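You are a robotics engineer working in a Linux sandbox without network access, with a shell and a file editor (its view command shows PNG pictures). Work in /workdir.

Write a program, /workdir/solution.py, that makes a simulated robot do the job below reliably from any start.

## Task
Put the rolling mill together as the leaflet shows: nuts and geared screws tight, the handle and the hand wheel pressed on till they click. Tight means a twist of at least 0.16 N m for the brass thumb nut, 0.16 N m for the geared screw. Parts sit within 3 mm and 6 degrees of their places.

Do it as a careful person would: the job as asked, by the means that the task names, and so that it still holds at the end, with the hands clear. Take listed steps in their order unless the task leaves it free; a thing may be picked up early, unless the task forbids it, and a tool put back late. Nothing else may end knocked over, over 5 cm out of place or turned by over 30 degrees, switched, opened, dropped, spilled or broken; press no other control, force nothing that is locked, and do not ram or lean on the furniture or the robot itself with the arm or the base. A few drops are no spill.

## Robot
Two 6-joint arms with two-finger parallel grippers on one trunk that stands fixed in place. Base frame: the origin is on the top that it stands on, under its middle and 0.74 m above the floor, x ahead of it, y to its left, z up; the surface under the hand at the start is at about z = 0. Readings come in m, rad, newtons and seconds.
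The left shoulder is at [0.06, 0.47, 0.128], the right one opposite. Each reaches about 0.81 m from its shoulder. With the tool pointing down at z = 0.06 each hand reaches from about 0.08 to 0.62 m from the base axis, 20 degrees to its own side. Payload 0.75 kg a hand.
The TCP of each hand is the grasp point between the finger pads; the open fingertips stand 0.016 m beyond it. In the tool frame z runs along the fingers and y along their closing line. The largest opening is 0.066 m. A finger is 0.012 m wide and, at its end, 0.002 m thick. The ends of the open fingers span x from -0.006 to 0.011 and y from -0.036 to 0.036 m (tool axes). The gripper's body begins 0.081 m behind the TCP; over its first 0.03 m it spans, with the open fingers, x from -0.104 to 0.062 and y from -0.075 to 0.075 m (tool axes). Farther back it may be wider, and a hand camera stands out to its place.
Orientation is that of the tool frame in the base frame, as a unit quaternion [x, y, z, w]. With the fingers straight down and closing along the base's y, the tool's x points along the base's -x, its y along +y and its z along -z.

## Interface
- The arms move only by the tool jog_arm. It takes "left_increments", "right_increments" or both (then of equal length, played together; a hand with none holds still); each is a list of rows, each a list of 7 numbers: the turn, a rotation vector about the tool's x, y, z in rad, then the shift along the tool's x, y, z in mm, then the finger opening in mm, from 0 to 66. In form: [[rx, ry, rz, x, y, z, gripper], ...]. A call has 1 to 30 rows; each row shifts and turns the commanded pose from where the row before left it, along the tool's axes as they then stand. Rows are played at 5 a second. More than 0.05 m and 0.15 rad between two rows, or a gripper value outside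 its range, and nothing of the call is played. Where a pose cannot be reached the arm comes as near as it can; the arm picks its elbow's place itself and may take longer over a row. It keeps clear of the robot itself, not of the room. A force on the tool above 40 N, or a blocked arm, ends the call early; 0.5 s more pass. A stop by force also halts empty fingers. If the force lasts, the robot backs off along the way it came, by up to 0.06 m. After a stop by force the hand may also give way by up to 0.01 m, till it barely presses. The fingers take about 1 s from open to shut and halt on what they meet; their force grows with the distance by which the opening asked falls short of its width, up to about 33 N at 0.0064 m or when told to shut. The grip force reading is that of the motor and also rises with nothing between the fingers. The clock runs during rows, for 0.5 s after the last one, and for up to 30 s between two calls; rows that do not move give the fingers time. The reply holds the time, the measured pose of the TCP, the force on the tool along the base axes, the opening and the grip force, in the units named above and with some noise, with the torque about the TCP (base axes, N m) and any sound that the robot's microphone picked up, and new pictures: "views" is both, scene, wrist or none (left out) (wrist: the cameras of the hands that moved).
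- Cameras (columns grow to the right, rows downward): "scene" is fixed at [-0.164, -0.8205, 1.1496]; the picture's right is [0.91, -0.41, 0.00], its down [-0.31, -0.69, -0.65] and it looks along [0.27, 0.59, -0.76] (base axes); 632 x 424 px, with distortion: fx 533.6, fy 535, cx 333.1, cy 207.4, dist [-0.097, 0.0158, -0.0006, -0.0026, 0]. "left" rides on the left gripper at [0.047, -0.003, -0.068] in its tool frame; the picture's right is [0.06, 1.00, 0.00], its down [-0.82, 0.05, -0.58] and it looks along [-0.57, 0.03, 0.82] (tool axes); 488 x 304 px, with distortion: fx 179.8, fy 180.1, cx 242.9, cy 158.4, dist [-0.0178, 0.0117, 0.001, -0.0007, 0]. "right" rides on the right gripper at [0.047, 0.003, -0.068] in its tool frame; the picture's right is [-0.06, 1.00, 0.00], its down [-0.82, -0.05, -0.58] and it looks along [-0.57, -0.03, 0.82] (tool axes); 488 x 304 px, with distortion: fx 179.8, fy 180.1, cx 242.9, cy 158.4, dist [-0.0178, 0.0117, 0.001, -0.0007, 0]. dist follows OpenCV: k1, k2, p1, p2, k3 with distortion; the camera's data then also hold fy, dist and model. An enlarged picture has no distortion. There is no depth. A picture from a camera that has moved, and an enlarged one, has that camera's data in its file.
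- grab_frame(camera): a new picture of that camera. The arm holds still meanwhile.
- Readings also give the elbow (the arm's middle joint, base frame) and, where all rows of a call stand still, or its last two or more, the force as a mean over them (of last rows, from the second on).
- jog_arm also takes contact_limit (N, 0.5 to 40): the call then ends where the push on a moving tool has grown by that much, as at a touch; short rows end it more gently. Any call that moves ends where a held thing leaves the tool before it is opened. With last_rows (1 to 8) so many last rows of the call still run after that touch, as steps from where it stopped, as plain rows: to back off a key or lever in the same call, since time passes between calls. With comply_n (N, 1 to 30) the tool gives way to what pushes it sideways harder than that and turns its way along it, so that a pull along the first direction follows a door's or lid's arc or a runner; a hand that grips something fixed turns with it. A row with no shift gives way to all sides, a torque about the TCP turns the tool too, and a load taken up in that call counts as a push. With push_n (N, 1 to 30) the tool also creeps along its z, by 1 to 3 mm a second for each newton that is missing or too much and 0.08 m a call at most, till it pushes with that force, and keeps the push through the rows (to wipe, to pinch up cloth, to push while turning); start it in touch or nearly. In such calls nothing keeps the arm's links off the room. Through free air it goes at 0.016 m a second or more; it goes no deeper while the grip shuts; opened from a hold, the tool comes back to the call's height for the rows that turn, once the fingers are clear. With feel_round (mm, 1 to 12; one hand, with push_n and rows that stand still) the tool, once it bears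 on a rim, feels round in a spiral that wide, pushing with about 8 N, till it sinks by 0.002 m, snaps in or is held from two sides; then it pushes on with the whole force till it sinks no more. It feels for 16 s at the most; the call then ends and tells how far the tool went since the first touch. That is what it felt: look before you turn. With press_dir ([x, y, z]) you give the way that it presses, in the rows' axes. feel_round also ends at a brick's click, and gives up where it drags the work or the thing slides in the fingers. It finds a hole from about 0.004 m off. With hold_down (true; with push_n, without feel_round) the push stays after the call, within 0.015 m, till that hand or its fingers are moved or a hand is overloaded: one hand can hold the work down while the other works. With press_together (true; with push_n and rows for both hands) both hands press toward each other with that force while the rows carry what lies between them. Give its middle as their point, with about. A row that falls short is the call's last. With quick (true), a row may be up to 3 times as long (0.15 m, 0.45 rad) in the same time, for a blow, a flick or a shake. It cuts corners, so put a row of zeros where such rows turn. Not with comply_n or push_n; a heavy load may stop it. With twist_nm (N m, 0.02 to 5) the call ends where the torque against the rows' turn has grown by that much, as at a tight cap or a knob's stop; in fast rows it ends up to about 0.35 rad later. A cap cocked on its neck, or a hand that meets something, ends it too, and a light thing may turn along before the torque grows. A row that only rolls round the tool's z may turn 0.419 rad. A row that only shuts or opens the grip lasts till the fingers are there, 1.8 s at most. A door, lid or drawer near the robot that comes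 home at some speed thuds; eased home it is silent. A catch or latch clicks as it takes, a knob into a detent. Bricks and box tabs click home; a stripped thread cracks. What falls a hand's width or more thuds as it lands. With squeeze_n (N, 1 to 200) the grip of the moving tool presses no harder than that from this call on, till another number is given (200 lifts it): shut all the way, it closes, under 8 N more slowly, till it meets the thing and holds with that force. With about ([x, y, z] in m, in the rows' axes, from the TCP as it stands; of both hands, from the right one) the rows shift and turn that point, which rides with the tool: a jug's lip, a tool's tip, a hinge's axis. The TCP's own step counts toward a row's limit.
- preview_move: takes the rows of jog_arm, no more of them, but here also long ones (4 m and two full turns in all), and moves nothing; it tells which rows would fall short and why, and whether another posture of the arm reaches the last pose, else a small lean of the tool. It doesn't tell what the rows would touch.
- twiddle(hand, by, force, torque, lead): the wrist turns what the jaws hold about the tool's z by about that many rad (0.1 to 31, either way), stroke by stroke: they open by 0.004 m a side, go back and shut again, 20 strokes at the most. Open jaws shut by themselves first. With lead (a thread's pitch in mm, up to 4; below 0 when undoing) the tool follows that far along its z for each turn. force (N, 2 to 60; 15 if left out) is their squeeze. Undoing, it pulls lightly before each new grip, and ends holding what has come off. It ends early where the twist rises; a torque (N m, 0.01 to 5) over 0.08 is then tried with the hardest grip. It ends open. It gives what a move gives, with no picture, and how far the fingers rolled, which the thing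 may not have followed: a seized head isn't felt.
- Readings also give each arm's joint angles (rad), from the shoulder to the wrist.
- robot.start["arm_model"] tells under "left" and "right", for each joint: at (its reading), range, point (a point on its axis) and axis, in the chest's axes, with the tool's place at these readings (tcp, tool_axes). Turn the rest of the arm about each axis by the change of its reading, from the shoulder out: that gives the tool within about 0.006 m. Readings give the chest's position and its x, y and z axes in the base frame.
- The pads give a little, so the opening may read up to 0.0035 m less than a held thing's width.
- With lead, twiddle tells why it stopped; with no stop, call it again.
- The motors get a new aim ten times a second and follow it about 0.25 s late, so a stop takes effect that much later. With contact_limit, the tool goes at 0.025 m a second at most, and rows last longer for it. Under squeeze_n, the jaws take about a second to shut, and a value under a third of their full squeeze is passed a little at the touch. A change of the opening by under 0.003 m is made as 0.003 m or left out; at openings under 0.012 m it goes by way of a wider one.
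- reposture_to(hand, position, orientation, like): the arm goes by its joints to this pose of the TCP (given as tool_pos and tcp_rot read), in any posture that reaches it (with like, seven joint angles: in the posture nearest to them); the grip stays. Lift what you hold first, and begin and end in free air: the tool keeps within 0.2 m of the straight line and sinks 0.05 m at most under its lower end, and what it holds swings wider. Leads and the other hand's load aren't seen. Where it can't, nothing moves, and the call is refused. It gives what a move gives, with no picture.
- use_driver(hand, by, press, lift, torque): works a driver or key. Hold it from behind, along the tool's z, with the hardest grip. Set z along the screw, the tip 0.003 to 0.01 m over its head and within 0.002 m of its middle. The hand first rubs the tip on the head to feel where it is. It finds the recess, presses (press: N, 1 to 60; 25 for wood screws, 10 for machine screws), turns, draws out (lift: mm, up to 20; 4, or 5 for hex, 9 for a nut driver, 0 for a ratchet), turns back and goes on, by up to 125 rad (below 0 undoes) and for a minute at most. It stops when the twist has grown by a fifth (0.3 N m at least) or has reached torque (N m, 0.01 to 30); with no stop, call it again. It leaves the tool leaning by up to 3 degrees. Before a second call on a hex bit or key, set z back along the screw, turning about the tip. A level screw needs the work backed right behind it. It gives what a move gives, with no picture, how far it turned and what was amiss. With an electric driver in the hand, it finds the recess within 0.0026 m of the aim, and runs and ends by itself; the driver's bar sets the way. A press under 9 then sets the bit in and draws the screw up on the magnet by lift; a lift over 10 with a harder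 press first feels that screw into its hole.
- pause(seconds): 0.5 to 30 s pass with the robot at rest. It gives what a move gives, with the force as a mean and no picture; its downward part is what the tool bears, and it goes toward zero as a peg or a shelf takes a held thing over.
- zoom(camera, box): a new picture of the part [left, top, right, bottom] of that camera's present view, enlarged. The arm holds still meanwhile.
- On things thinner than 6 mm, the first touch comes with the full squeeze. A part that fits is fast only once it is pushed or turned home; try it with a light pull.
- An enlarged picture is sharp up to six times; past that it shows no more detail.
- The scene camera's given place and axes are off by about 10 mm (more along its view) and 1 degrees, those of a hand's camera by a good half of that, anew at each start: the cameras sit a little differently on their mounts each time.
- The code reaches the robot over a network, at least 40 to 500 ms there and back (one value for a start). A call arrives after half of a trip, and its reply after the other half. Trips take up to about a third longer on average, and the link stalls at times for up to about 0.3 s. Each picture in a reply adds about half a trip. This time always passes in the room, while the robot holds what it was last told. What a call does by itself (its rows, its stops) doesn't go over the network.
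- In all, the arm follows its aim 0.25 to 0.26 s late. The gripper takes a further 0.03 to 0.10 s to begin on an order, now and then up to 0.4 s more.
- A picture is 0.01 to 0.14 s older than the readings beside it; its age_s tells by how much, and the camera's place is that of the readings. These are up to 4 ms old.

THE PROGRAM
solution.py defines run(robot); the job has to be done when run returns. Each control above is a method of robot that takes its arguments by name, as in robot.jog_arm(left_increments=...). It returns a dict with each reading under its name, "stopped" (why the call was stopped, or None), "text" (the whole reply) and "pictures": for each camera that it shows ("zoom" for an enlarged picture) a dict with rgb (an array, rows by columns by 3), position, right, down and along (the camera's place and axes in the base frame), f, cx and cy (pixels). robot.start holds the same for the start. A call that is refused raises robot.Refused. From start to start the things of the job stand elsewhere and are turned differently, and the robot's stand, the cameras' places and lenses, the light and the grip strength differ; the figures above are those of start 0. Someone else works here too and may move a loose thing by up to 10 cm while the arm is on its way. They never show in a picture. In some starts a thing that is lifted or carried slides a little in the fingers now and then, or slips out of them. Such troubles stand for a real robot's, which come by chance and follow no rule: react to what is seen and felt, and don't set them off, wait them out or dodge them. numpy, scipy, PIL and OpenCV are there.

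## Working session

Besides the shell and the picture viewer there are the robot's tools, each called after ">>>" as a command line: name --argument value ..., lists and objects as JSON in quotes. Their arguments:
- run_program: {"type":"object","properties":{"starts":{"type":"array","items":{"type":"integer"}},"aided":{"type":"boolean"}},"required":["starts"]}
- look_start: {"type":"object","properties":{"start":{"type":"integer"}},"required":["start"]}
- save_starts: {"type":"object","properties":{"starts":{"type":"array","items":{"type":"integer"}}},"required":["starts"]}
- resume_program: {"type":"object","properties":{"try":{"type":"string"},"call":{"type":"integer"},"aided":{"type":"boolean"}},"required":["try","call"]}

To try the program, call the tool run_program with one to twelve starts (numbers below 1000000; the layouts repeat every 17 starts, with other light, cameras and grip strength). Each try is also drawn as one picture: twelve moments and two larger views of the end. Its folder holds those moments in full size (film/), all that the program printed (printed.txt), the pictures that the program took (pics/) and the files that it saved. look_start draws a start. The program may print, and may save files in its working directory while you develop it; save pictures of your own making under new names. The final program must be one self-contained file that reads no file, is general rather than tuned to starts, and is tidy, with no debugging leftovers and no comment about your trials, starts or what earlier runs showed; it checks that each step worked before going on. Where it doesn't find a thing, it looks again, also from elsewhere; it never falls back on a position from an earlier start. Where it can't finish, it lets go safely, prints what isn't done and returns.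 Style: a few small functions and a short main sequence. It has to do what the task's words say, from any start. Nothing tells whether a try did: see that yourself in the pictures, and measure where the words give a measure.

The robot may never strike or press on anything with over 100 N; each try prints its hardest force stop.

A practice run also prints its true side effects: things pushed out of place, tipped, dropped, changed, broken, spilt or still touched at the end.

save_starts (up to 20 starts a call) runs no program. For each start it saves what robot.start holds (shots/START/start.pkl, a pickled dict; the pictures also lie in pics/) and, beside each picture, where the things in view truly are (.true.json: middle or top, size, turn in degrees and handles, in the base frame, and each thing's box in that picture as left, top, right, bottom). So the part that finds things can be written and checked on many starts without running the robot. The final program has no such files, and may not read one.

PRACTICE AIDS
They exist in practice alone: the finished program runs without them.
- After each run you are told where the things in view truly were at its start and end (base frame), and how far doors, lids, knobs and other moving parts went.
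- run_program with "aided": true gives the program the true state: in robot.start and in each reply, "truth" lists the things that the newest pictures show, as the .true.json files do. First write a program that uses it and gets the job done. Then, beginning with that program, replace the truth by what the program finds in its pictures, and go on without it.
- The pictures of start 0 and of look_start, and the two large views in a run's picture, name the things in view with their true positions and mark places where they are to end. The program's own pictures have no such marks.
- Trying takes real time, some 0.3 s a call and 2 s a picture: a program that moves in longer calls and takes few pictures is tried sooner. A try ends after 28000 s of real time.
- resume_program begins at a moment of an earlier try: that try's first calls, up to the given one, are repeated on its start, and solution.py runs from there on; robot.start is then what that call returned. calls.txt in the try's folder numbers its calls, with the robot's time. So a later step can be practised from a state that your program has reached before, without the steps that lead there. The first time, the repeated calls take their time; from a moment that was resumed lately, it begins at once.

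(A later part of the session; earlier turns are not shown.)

```bash
cd /workdir/dev; cat world.py grasp.py sight.py start.py
```

```text
# ---------------------------------------------------------------- the work place

class Cell:
    """The arms and what is known of the things. `mill` is the frame together with the parts that are seated in it,
    and `doubted` are the sightings of parts that came to nothing."""

    def __init__(self, robot):
        self.arms = [Arm(robot, 'left'), Arm(robot, 'right')]
        self.calibration = Calibration(self.arms)
        self.things, self.boards, self.frame, self.mill = [Thing(ROBOT, np.eye(4)), Thing(WALL, np.eye(4))], [], None, FRAME
        self.doubted, self.surveys = [], 0
        self.place_wall(NEAREST_WALL)

    @property
    def clicked(self):
        return any(arm.clicked for arm in self.arms)

    def place_wall(self, y):
        self.things[1].pose, self.arms[0].rear = shift(y=y), y - shoulder(1)[1] - 60

    def place_mill(self, where):
        self.frame.pose = where
        for thing in self.things:
            if thing.seat is not None:
                thing.pose = where @ thing.seat

    def rebuild_mill(self):
        shape = Shape(2.0).add(FRAME.shape, np.eye(4))
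        for thing in self.things:
            if thing.seat is not None:
                shape.add(thing.kind.rough, thing.seat)
        self.mill = Kind('mill', shape, None, 360)

    def loose(self):
        """The things that are neither part of the mill nor in a hand."""
        return [thing for thing in self.things if thing.seat is None and thing.grip is None and thing is not self.frame]

    def missing(self):
        """The kinds of the parts whose places are not known."""
        return [kind for kind in PARTS for _ in range(kind.count - sum(thing.kind is kind for thing in self.things))]

    def near(self, point, skip=None, reach=60.0):
        """The things that are known to stand where they may hide something at this point."""
        return [thing for thing in self.things if thing is not skip and (thing.seat is not None or thing in (self.frame, *self.boards)) and
                np.linalg.norm(thing.middle - point) < thing.kind.shape.ball[1] + reach]

    def room(self, tool, opening, skip=None, most=25.0, load=None):
        """How far the hand and its load stay from the table, from all things and from where the robot lets no finger go."""
        fingers = apply(tool, [(0, a * (opening / 2 + 10), -40) for a in (-1, 1)])
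        for x, y, radius, top in ((0, 0, 88, 130), (60, 470, 141, 170), (60, -470, 141, 170)):
            most = min(most, np.maximum(np.hypot(*(fingers[:, :2] - (x, y)).T) - radius, fingers[:, 2] - top).min())
        for shape, T in [(hand_shape(round(opening)), tool)] + ([(load.kind.shape, tool @ load.grip)] if load else []):
            low, back = (shape.skin @ T[2, :3]).min() + T[2, 3], inv(T)
            most = min(most, low)
            for thing in self.things:
                if thing is not skip and thing.grip is None and thing.middle[2] + thing.kind.shape.ball[1] + most > low:
                    most = shape.gap(thing.kind.shape, back @ thing.pose, most)
        return most

    def route(self, arm, goal, level):
        """A way to the goal at this height, and by how much it comes too near to anything."""
        stations = [arm.tool] + [arm.eased(shift(z=level - T[2, 3]) @ T) for T in (arm.tool, goal) if T[2, 3] < level - 10] + [goal]
        path = np.vstack([arm.sweep(a, b) for a, b in zip(stations, stations[1:])])
        tools = np.vstack([[arm.tool], forward(path + arm.errors[:6], arm.side)[0]])
        rooms = np.array([self.room(T, arm.width if arm.held else arm.opening, load=arm.held) for T in tools])
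        needs = [rooms[k] - 2 + 0.25 * np.linalg.norm(tools[:, :3, 3] - tools[k, :3, 3], axis=1) for k in (0, -1)]
        return path, (np.minimum(np.minimum(*needs), 22) - rooms).max()

    def travel(self, arm, goal):
        """Go to a pose in free air, over whatever stands between, with the other arm out of the way."""
        for other in self.arms:
            if other is not arm and not other.parked:
                self.park(other)
        self.fly(arm, goal)

    def fly(self, arm, goal):
        far, best = np.linalg.norm(goal[:2, 3] - arm.tool[:2, 3]) > 60, (None, np.inf)
        for level in (130 * far, 180, 220, 260, 300, 350):
            best = min(best, self.route(arm, goal, level), key=lambda each: each[1])
            if best[1] <= 0:
                break
        arm.parked = False
        arm.follow(best[0])

    def park(self, arm):
        self.fly(arm, look_poses(arm, (260, 400 * arm.side, 0), 365, headings=(0,), slopes=(0, -10, 10))[0])
        arm.parked = True

    def view_from_best(self, arm, thing, elsewhere=False):
        """Go to a pose nearby from which much of a thing shows, and its height too; if asked, from another side than now."""
        poses = look_poses(arm, thing.middle, 140 + thing.kind.shape.ball[1], range(-180, 180, 20), (35, 45, 55))
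        costs = 0.1 * np.abs((arm.joints(poses) - arm.q) * [4, 4, 3, 1, 1, 0.6]).sum(1) + 0.03 * arm.effort(poses)
        if elsewhere:
            costs += np.linalg.norm((poses @ arm.mount - arm.camera)[:, :3, 3], axis=1) < 90
        best, others = (-np.inf, None), self.near(thing.middle, thing)
        for k in np.argsort(costs)[:30]:
            back = inv(poses[k] @ arm.mount)
            if 1 - costs[k] > best[0] and self.room(poses[k], arm.opening) > 15:
                hiding = [arm.fingers()] + [(other.kind.shape, back @ other.pose) for other in others]
                shown = [len(View.any().edges(thing.kind.rough, back @ thing.pose, each, 100)[0]) for each in (hiding, ())]
                best = max(best, (shown[0] / max(shown[1], 1) - costs[k], poses[k]), key=lambda each: each[0])
        if best[1] is not None:
            self.travel(arm, best[1])

    def picture(self, arm, things, margin=8.0):
        """An enlarged picture of these things, with a margin in mm."""
        points = np.vstack([apply(inv(arm.mount) @ thing.grip if thing is arm.held else inv(arm.camera) @ thing.pose, thing.kind.shape.skin)
                            for thing in things])
        return arm.zoom_on(points, 3 + 180 * margin / points[:, 2].mean())

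    def hand(self, arm):
        """What the hand hides from its camera."""
        return [arm.fingers()] + ([(arm.held.kind.shape, inv(arm.mount) @ arm.held.grip)] if arm.held else [])

    def see_mill(self, arm):
        """Measure where the mill stands as this arm sees it from here, looking wider if need be; whether it was found."""
        flat, back, others = flattened(self.frame.pose), inv(arm.camera), self.hand(arm)
        seen, _, share = track(self.picture(arm, [self.frame], 0), self.mill, back @ flat, spread((2.5, 2.5, 1.5), (0.4, 0.4, 1)), others, 10)
        if share < 0.4:
            view = arm.zoom([0, 0, 488, 304])
            starts = match(view, self.mill.shape, [back @ flat @ spin(Z, turn) for turn in range(-30, 31, 3)], 120, others, scale=2)
            priors = [back @ flattened(arm.camera @ view.fit(self.mill.shape, start, spread(15, 8), others)[0]) for _, start in starts[:5]]
            seen, _, share = max((view.fit(self.mill.shape, prior, spread((4, 4, 1.5), (0.4, 0.4, 2)), others) for prior in priors),
                                 key=lambda fit: fit[2], default=(None, None, 0))
            say('  wide look', round(share, 2))
            share -= 0.15
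        self.frame.share = share
        if share > 0.4:
            self.place_mill(arm.camera @ seen)
        return share > 0.4

    def see_load(self, arm):
        """Measure how the part sits in the fingers, in which it may have slid or swung; whether it was found."""
        thing, back, pinch = arm.held, inv(arm.mount), shift(2.5, 0, 12)
        view, down = self.picture(arm, [thing], 12), arm.tool[2, :3] * [-1, 0, -1]
        others = view.blockers(self.near(arm.tool[:3, 3], thing))
        for swings, slides, mm, least in (((0,), (0,), 2, 0.6), ((0, -9, 9, -20, 20, -35, 35), (0, 5, -5, 10), 3, 0.42)):
            covariance = carry(spread((mm, 0.5, mm), (2, 6, 2)), inv(thing.grip) @ pinch)
            guesses = [back @ pose(down * slide) @ pinch @ spin(Y, swing) @ inv(pinch) @ thing.grip for swing in swings for slide in slides]
            seen, _, thing.share = max((track(view, thing.kind, guess, covariance, others, 8) for guess in guesses),
                                       key=lambda fit: fit[2] - np.linalg.norm(step_of(inv(fit[0]) @ back @ thing.grip) * [1, 1, 1, 50, 50, 50]) / 170)
            if thing.share > least:
                thing.grip = arm.mount @ seen
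                return True
        return False

    def see_part(self, arm, thing, guesses, mm=(3, 3, 0.8)):
        """Measure a part that should be within a few `mm` of one of these poses; whether it is there."""
        view = self.picture(arm, [Thing(thing.kind, guess) for guess in guesses], 10)
        others = view.blockers(self.near(thing.middle, thing))
        fits = [track(view, thing.kind, inv(arm.camera) @ guess, lying(thing.kind, guess, mm, 3), others, 3 * max(mm[0], 1.2)) for guess in guesses]
        seen, _, thing.share = max(fits, key=lambda fit: fit[2])
        if len(guesses) > 1: say('     guesses', [(round(fit[2], 2), dif(guesses[0], arm.camera @ fit[0])[:3].tolist()) for fit in fits])
        if thing.share > 0.42:
            thing.pose = arm.camera @ seen
        return thing.share > 0.42


def flattened(T):
    """The pose stood flat on the table."""
    return shift(*T[:2, 3]) @ spin(Z, np.degrees(np.arctan2(T[1, 0], T[0, 0])))


# ---------------------------------------------------------------- ways to hold a part

# where the fingers pinch: the point, the closing line, the width there and how far the fingertips go past the point
PINCHES = {
    SHORT: [((0, 0, 12), X, 29.2, 3), ((11.5, 0, 11), Y, 44, 4)],
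    TALL: [((0, 0, 24), X, 29.2, 3), ((11.5, 0, 17.5), Y, 44, 4)],
    BLACK: [((0, 0, 14.5), X, 29.2, 3), ((11.5, 0, 9), Y, 44, 4)],
    PLAIN: [((0, 0, -6), X, 32, 6)],
    GROOVED: [((0, 0, -8), X, 32, 6)],
    TABLE: [((0, 0, 60), X, 53.6, 3), ((0, 9, 60), X, 53.6, 3), ((0, 0, 35), Y, 16, 4), ((0, 0, 35), X, 16, 4)],
    GUARD: [((0, 0, 90), Y, 44, 4), ((0, 0, 55), Y, 44, 4)],
    BRIDGE: [((0, 0, 20), X, 16.1, 6), ((0, 0, 20), Y, 16.1, 6)],
    WASHER: [((0, 0, 1), X, 17.6, 2.5), ((0, 0, 1), X, 17.6, -2.5)],
    NUT: [((0, 0, 9.5), X, 21.6, 5)],
    SCREW: [((0, 0, 46.5), X, 46.6, 5.5)],
    GEAR: [((0, 0, 6.5), X, 46.6, 4), ((0, 0, 17.5), X, 17.6, 3.5)],
    HANDLE: [((0, 0, 5.5), X, 17, 4), ((0, 0, 19), Y, 17, 5), ((17, 0, 19), Z, 11.8, 3.5), ((-17, 0, 19), Z, 11.8, 3.5)],
    WHEEL: [((0, 0, 16), X, 55.6, 5)]}
REGRASP, RISKS = 3.0, {SCREW: 15, WASHER: 40, TABLE: 1.5, PLAIN: 15, GROOVED: 15, HANDLE: 3}  # the cost of setting a part down


class Grasp:
    """`tool` is the tool's pose in the part's axes; `slant` is the angle between the fingers and the part's axis.
    With a grasp that `grazes`, the fingertips go on down to the top on which the part lies."""

    def __init__(self, kind, pinch, rank, degrees, sign):
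        point, closing, self.width, bite = pinch
        start = -Z if closing[2] == 0 else Y
        way = spin(closing, degrees)[:3, :3] @ start
        self.kind, self.slant = kind, angle(way, -Z)
        self.tool = pose(point, np.c_[np.cross(sign * closing, way), sign * closing, way]) @ shift(-1.2 if kind in (NUT, SCREW) else -2.5, 0, bite - 16)
        self.grazes = bite < 0
        self.cost = 0.3 * rank + self.grazes * (3 + abs(degrees) / 4) + 0.05 * max(0, -apply(inv(self.tool), kind.shape.ball[0])[0])

    def possible(self):
        return hand_shape(round(self.width + 3)).gap(self.kind.shape, inv(self.tool), 2) > 0.3

    def discourage(self):
        """Make this grasp and those like it a little dearer, after it has failed."""
        for other in grasps(self.kind):
            other.cost += 0.8 * (other.width == self.width and angle_between(other.tool, self.tool) < 20)


@functools.lru_cache(None)
def grasps(kind):
    return [Grasp(kind, pinch, rank, degrees, sign) for rank, pinch in enumerate(PINCHES[kind])
            for degrees in np.arange(-180, 180, 7.5) for sign in ((1, -1) if kind.turn else (1,))]


@functools.lru_cache(None)
def symmetries(kind):
    turned = [spin(Z, degrees) for degrees in range(0, 360, kind.turn or 10)]
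    middle = pose(kind.shape.ball[0] * Z)
    return np.array(turned + [T @ middle @ spin(X, 180) @ inv(middle) for T in turned if kind.flips])


class Place:
    """A pose at which a part is taken or let go. It leaves along `way`, must be reached at all these `heights`
    along it, and may be let go between the two heights of `drop`."""

    def __init__(self, cell, thing, where, way=Z, heights=(0, 35), drop=(0, 0), slant=180):
        self.cell, self.thing, self.way, self.heights, self.drop = cell, thing, way, heights, drop
        self.pose, self.grasps, self.checked = where, grasps(thing.kind), {}
        self.tools = where @ symmetries(thing.kind) @ np.array([grasp.tool for grasp in self.grasps])[:, None]
        able = (self.tools[..., 2, 2] < 0.15) & np.array([grasp.slant <= slant for grasp in self.grasps])[:, None]
        able &= (self.tools[..., 2, :] @ HAND_CORNERS.T).min(-1) > 4
        self.costs = {arm: np.full(able.shape, np.inf) for arm in cell.arms}
        for arm in cell.arms:
            self.costs[arm][able] = np.max([arm.effort(pose(way * h) @ self.tools[able]) for h in heights], axis=0)

    def option(self, arm, g):
        """The cheapest free way to use a grasp here: (cost, tool pose, opening, height of letting go), or an endless cost."""
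        if (arm, g) not in self.checked:
            costs, best = self.costs[arm][g], (np.inf,)
            for s in np.argsort(costs)[:24]:
                if costs[s] < best[0] - 0.3 and self.grasps[g].possible:
                    best = min(best, self.free(self.tools[g, s], self.grasps[g], costs[s]), key=lambda each: each[0])
            self.checked[arm, g] = best
        return self.checked[arm, g]

    def free(self, tool, grasp, cost):
        room = lambda height, opening: self.cell.room(pose(self.way * height) @ tool, opening, skip=self.thing, most=8)
        for play in (16, 8):
            opening = min(grasp.width + play, OPEN)
            for height in np.unique(np.linspace(self.drop[0], self.drop[1], 4)) if room(self.drop[1], opening) > 1.5 else ():
                least = room(height, opening)
                if least > 1.5 and all(room(h, opening) > 2.5 for h in (height + 15, height + 30, self.heights[-1])):
                    return cost + (8 - least) / 6 + (height - self.drop[0]) / 8 + (16 - play) / 16, tool, opening, height
        return np.inf,

    def best_costs(self, arm):
        """For each grasp what it costs here, as far as that has been checked."""
        return np.array([self.checked.get((arm, g), (cost,))[0] for g, cost in enumerate(self.costs[arm].min(1))])


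class Carry:
    """One hand takes a part at one place and lets it go at another; `take` and `put` are options of these places."""
< truncated lines 262-266 >
...ption(arm, g) if self.put[0] < np.inf else self.put
        self.cost = self.take[0] + self.put[0] + self.grasp.cost


def bounds(source, target):
    """For each arm and grasp, what carrying a part between two places costs at least."""
    return np.array([source.best_costs(arm) + target.best_costs(arm) for arm in source.costs]) + [grasp.cost for grasp in source.grasps]


def direct(source, target, limit=np.inf):
    """The cheapest carry from one place to another that costs less than the limit, or None."""
    best, least = None, bounds(source, target)
    for n, g in zip(*np.unravel_index(np.argsort(least, axis=None), least.shape)):
        if least[n, g] >= limit - 0.3:
            break
        carry = Carry(source, target, source.cell.arms[n], g)
        if carry.cost < limit:
            best, limit = carry, carry.cost
    return best


def free_spots(cell, thing):
    """Places on the bare table with room for a part: some that both arms reach well and some near the part."""
    grid = np.array([(x, y, 5.0) for x in range(110, 490, 15) for y in range(-330, 340, 15)])
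    room = np.min([-other.kind.shape.depth(apply(inv(other.pose), grid)) for other in cell.things
                   if other is not thing and other.seat is None], axis=0) - min(np.ptp(thing.kind.shape.bounds, axis=0).max() / 2, 70)
    stretch = np.max([np.linalg.norm((grid - shoulder(side))[:, :2], axis=1) for side in (1, -1)], axis=0)
    spots = []
    for cost in [stretch] * 4 + [np.linalg.norm(grid - thing.middle, axis=1)] * 2:
        k = np.argmin(cost - 2 * np.minimum(room, 50) + 1e4 * (room < 12))
        spots += [grid[k, :2]] * bool(room[k] >= 12)
        room = np.where(np.linalg.norm(grid - grid[k], axis=1) < 40, 0, room)
    return spots


def plan(source, target):
    """The first carry on the cheapest way to the target: straight there, or by way of the table."""
    cell, thing, kind = source.cell, source.thing, source.thing.kind
    best = direct(source, target)
    limit = (best.cost if best else 60.0) - REGRASP
    if limit > 1:
        stops = [Place(cell, thing, shift(*spot) @ spin(Z, heading) @ rest) for spot in free_spots(cell, thing)
                 for rest in kind.rests for heading in kind.headings(rest, 30)]
        risk = {stop: RISKS.get(kind, 0) if stop.pose[2, 2] > 0.999 else 2 for stop in stops}
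        for n in range(60):
            least = {stop: bounds(source, stop).min() + bounds(stop, target).min() + risk[stop] for stop in stops}
            stop = min(stops, key=least.get, default=None)
            if stop is None or least[stop] > limit - 0.5 or best and n >= 10:
                break
            stops.remove(stop)
            there = direct(source, stop, limit)
            onward = there and direct(stop, target, limit - there.cost - risk[stop])
            if onward:
                best, limit = there, there.cost + onward.cost + risk[stop]
    return best


# ---------------------------------------------------------------- close looks

def refine(view, kind, start, prior, covariance, others, reaches):
    """Fit a part. Its edges are chamfered, so its size in the picture tells its distance only roughly."""
    middle, radius = kind.look.ball
    ray = np.r_[(middle - inv(prior)[:3, 3]) * 0.3 / radius, 0, 0, 0]
    covariance = covariance + np.outer(ray, ray)
    got, info, share = view.fit(kind.look, start, covariance, others, reaches, prior)
    return got @ nudge(-ray * (ray @ np.linalg.solve(covariance, step_of(inv(prior) @ got)))), info, share


def track(view, kind, seen, covariance, others, reach):
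    """Fit a thing that should show at about `seen`, give or take `reach` mm: (pose, information, share of edges met)."""
    pixels = view.f * reach / np.linalg.norm(apply(seen, kind.look.ball[0]))
    poses = [seen @ spin(Z, phase) for phase in kind.phases]
    starts = poses + [start for _, start in match(view, kind.look, poses, min(pixels, 120), others)[:2]]
    got, info, share = max((refine(view, kind, start, unspun(kind, start, seen, True), covariance, others, (10, 6, 4, 2.5))
                            for start in starts), key=lambda fit: fit[2])
    return unspun(kind, got, seen), info, share


def unspun(kind, T, like, back=False):
    """A round thing's pose T, turned about its axis to match another pose; with `back`, that one turned to match T."""
    R = inv(T) @ like
    turn = 0 if kind.turn else np.degrees(np.arctan2(R[1, 0] - R[0, 1], R[0, 0] + R[1, 1]))
    return like @ spin(Z, -turn) if back else T @ spin(Z, turn)


def recognise(view, kinds, believed, hiding, boards, reach=22.0):
    """The best account of what lies where a thing is believed to be, over these kinds and all their rests."""
    camera, others, middle = view.camera, view.blockers(hiding), believed.middle
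    seen, _, share = track(view, believed.kind, inv(camera) @ believed.pose, lying(believed.kind, believed.pose, (4, 4, 0.8), 3), others, 10)
    things = [appraised(view, believed.kind, seen, share, others, 1.1)] * bool(view.has_colour(believed.kind, seen, others))
    for kind in kinds:
        for usual, rest in zip([1, 0, 0, 0], kind.rests):
            ways = [settled(kind, shift(*middle[:2]) @ spin(Z, heading) @ rest, boards)[0][0] for heading in kind.headings(rest, 12)]
            pixels = view.f * reach / np.linalg.norm(middle - camera[:3, 3])
            for _, seen in match(view, kind.rough, [inv(camera) @ T for T in ways], pixels, others)[:3 if usual else 2]:
                wanted, ray = apply(ways[0], kind.shape.ball[0]), apply(camera @ seen, kind.shape.ball[0]) - camera[:3, 3]
                T = shift(*camera[:3, 3] + ray * (wanted[2] - camera[2, 3]) / ray[2] - wanted) @ nearest(ways, camera @ seen)
                for T, covariance in settled(kind, T, boards):
                    if view.has_colour(kind, inv(camera) @ T, others):
                        seen, _, share = refine(view, kind, *[inv(camera) @ T] * 2, covariance + lying(kind, T, (1, 1, 0.5), (1, 1, 4)), others, (14, 9, 6, 4, 2.5))
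                        things.append(appraised(view, kind, seen, share, others, 1 if usual else 0.85))
    best = max(things, key=lambda thing: thing.evidence, default=None)
    if best and best.kind is GUARD and best.pose[2, 2] > 0.8:
        best.pose = camera @ facing(view, inv(camera) @ best.pose, others)
    return best


def facing(view, seen, others):
    """The standing guard's pose, turned round if its colour fills that outline better: its edges hardly tell front from back."""
    poses = [seen, seen @ spin(Z, 180)]
    (red, _, blue), covers = view.colours(GUARD.shape, poses, others, 61)
    like, unlike = (np.abs(red - blue - np.median((red - blue)[where])) for where in (covers[0] & covers[1], ~covers[0] & ~covers[1]))
    say('  facing', [int(((like < unlike) == cover)[covers[0] != covers[1]].sum()) for cover in covers])
    return poses[np.argmax([((like < unlike) == cover).sum() for cover in covers])]


def nearest(poses, T):
    return min(poses, key=lambda each: angle_between(each, T))


def appraised(view, kind, seen, share, others, favour):
    thing = Thing(kind, view.camera @ seen)
    thing.share, thing.evidence = share, favour * (share - 0.3) * (len(view.edges(kind.look, seen, others, 5000)[0]) * kind.look.pitch) ** 0.35
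    return thing


# ---------------------------------------------------------------- getting to know the place

WIDE = [108, 0, 380, 169]


def look_at(cell, arm, point, distance, headings=(0,), slopes=(0, 5, 10, -10, 15, 20, 25, 30, 35, 40)):
    """A wide picture of the table round a point, from the first of these directions that is free; or None."""
    for T in look_poses(arm, point, distance, headings, slopes):
        if cell.room(T, OPEN) > 15:
            arm.opening = OPEN
            cell.travel(arm, T)
            return arm.zoom(WIDE)
    return None


def blue_spot(view):
    """The point of the table at which the picture's largest blue patch lies, or None."""
    colour = np.log(cv2.GaussianBlur(view.rgb.astype(np.float32), (0, 0), 1.5) + 8)
    blue = colour[..., 2] - colour[..., 0]
    mask = cv2.morphologyEx((blue > np.median(blue) + 0.45).astype(np.uint8), cv2.MORPH_CLOSE, np.ones((5, 5)))
    count, _, stats, middles = cv2.connectedComponentsWithStats(mask)
    if count < 2:
        return None
    ray = view.camera[:3, :3] @ np.r_[(middles[1 + stats[1:, 4].argmax()] - view.centre) / view.f, 1]
    return view.camera[:3, 3] + ray * (30 - view.camera[2, 3]) / ray[2]


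def find_frame(cell):
    """Look for the blue frame between the arms; gives the arm that found it."""
    for point, arm in itertools.product(((300, 20, 50), (300, 150, 50), (300, -110, 50), (180, 20, 50)), cell.arms):
        view = look_at(cell, arm, point, 340, (0, -30 * arm.side, -60 * arm.side), (10, 20, 30, 40))
        spot = view and blue_spot(view)
        if spot is not None:
            poses = [inv(view.camera) @ shift(*spot[:2]) @ spin(Z, heading) for heading in range(0, 360, 4)]
            fits = [view.fit(FRAME.shape, seen, spread(10, 3), [arm.fingers()])
                    for _, seen in match(view, FRAME.shape, poses, 30, [arm.fingers()], scale=2)[:10]]
            seen, info, share = max(fits, key=lambda fit: fit[2], default=(None, None, 0))
            say('find', spot.round(), share)
            if share > 0.45:
                cell.calibration.begin(view.camera @ seen)
                cell.calibration.learn(arm, seen, info, True)
                return arm
    raise Mishap('the frame is not to be found')


def frame_look(cell, arm):
    """Learn from a picture of the bare frame; gives how much better its keys show as believed than turned round."""
    seen, covariance = cell.calibration.expect(arm, True)
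    view, others = arm.zoom_on(apply(seen, FRAME.shape.skin), 12), [arm.fingers()]
    roll = min(12, 3 * np.degrees(np.sqrt(covariance[5, 5])))
    poses = [spin(unit(apply(seen, FRAME.shape.ball[0])), turn) @ seen for turn in np.linspace(-roll, roll, 1 + 2 * int(roll / 1.5))]
    got, info, share = max((view.fit(FRAME.shape, start, covariance, others, (12, 8, 4, 2.5), seen)
                            for _, start in match(view, FRAME.shape, poses, view.f * 0.16, others)[:3]),
                           key=lambda fit: fit[2], default=(None, None, 0))
    if share < 0.4:
        say('frame look failed', share)
        return 0.0
    cell.calibration.learn(arm, got, info, True)
    keys = [view.fit(keys_shape(), T, spread(0.3, 0.1), others + [(FRAME.shape, T)], (2.5,))[2] for T in (got, got @ spin(Z, 180))]
    say(arm.name, 'frame', round(share, 2), dif(got, seen), np.round(keys, 2))
    return keys[0] - keys[1]


def calibrate_joints(cell, arm):
    """Look at the frame from postures that differ as much as they can."""
    done, vote = [arm.q], 0.0
    for _ in range(5):
        poses = [T for T in look_poses(arm, apply(cell.calibration.frame, (0, 0, 60)), 270, slopes=(10, 25, 40), row=85)
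                 if abs(arm.joints(T)[5]) < 2.2 and cell.room(T, OPEN) > 10]
        unlike = np.min([np.linalg.norm((arm.joints(np.array(poses)) - q) * [2, 1, 1, 1, 1.5, 0.6], axis=1) for q in done], axis=0)
        cell.travel(arm, poses[unlike.argmax()])
        done.append(arm.q)
        vote += frame_look(cell, arm)
    if vote < 0:
        cell.calibration.state[26] += np.pi


def overview(cell, turn=0):
    """Pictures from above of all the table that the arms reach; each turn takes them from other places."""
    dx, dy, heading = ((0, 0, 0), (40, 45, 25), (-25, -45, -25))[turn % 3]
    views = [look_at(cell, arm, (x + dx, y + dy, 0), 365, (heading * arm.side, 0, -30 * arm.side))
             for arm, columns in zip(cell.arms, ((70, 250, 430), (-50, -230, -410))) for y, way in zip(columns, (-1, 1, -1))
             for x in (90, 230, 370, 510)[::way]]
    return [view for view in views if view]


def start_up(cell):
    """Calibrate both arms and find all things."""
    unseen = Thing(UNSEEN, np.eye(4))
    cell.things.append(unseen)
    for arm in cell.arms:
        cell.park(arm)
        calibrate_camera(cell.calibration, arm)
    first = find_frame(cell)
    for arm in sorted(cell.arms, key=lambda each: each is not first):
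        calibrate_joints(cell, arm)
    cell.frame = Thing(FRAME, cell.calibration.frame)
    views = overview(cell)
    fixtures, wall = find_fixtures(views, cell.frame)
    cell.place_wall(wall)
    say('wall', wall)
    cell.things.remove(unseen)
    cell.things, cell.boards = cell.things + [cell.frame] + fixtures, fixtures[:2]
    cell.things += find_parts(views, cell.missing(), cell.things, cell.boards, ())
    say('world', [(t.kind.name, t.middle.round().tolist(), round(t.share, 2)) for t in cell.things], 'missing', [k.name for k in cell.missing()])


def look_round(cell, point, turn):
    """Two pictures of the table round a point; each turn takes them from other sides."""
    arm = cell.arms[int(point[1] < 0)]
    sides = (((0, (0, 10, 20, 30, 40)), (-70, (20, 30, 40))), ((60, (15, 25, 35)), (-120, (15, 25, 35))))[turn]
    views = [look_at(cell, arm, (*point[:2], 0), 290, np.array([0, -30, 30, -60, 60]) + heading * arm.side, slopes) for heading, slopes in sides]
    return [view for view in views if view]


def survey_anew(cell, turn):
    """Look over all the table and find the loose parts afresh; those that do not show are kept as they were known."""
    views, old = overview(cell, turn), [thing for thing in cell.loose() if thing.kind in PARTS and not thing.sure]
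    cell.things = [thing for thing in cell.things if thing not in old]
    found = find_parts(views, cell.missing(), cell.things, cell.boards, cell.doubted)
    cell.things += found
    for thing in old:
        if thing.kind in cell.missing() and all(np.linalg.norm(thing.middle - other.middle) > 15 for other in found):
            cell.things.append(thing)
    say('survey', turn, [(t.kind.name, t.middle.round().tolist(), round(t.share, 2), round(angle(t.pose[:3, 2], Z))) for t in found], 'missing', [k.name for k in cell.missing()])


def search(cell, kind, point):
    """Look for a part of this kind: near the point where one was lost, then all over the table."""
    known, views = sum(thing.kind is kind for thing in cell.things), []
    for turn in range(2 * (point is None), 4):
        if turn < 2:
            views += look_round(cell, point, turn)
            found = find_parts(views, [kind], cell.things, cell.boards, cell.doubted)
            cell.things += found
            say('search', turn, [(t.kind.name, t.middle.round().tolist(), round(t.share, 2), round(angle(t.pose[:3, 2], Z))) for t in found])
        else:
            cell.surveys += 1
            survey_anew(cell, cell.surveys)
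        if sum(thing.kind is kind for thing in cell.things) > (known if turn < 2 else sum(each.kind is kind and each.seat is not None for each in cell.things)):
            return
```

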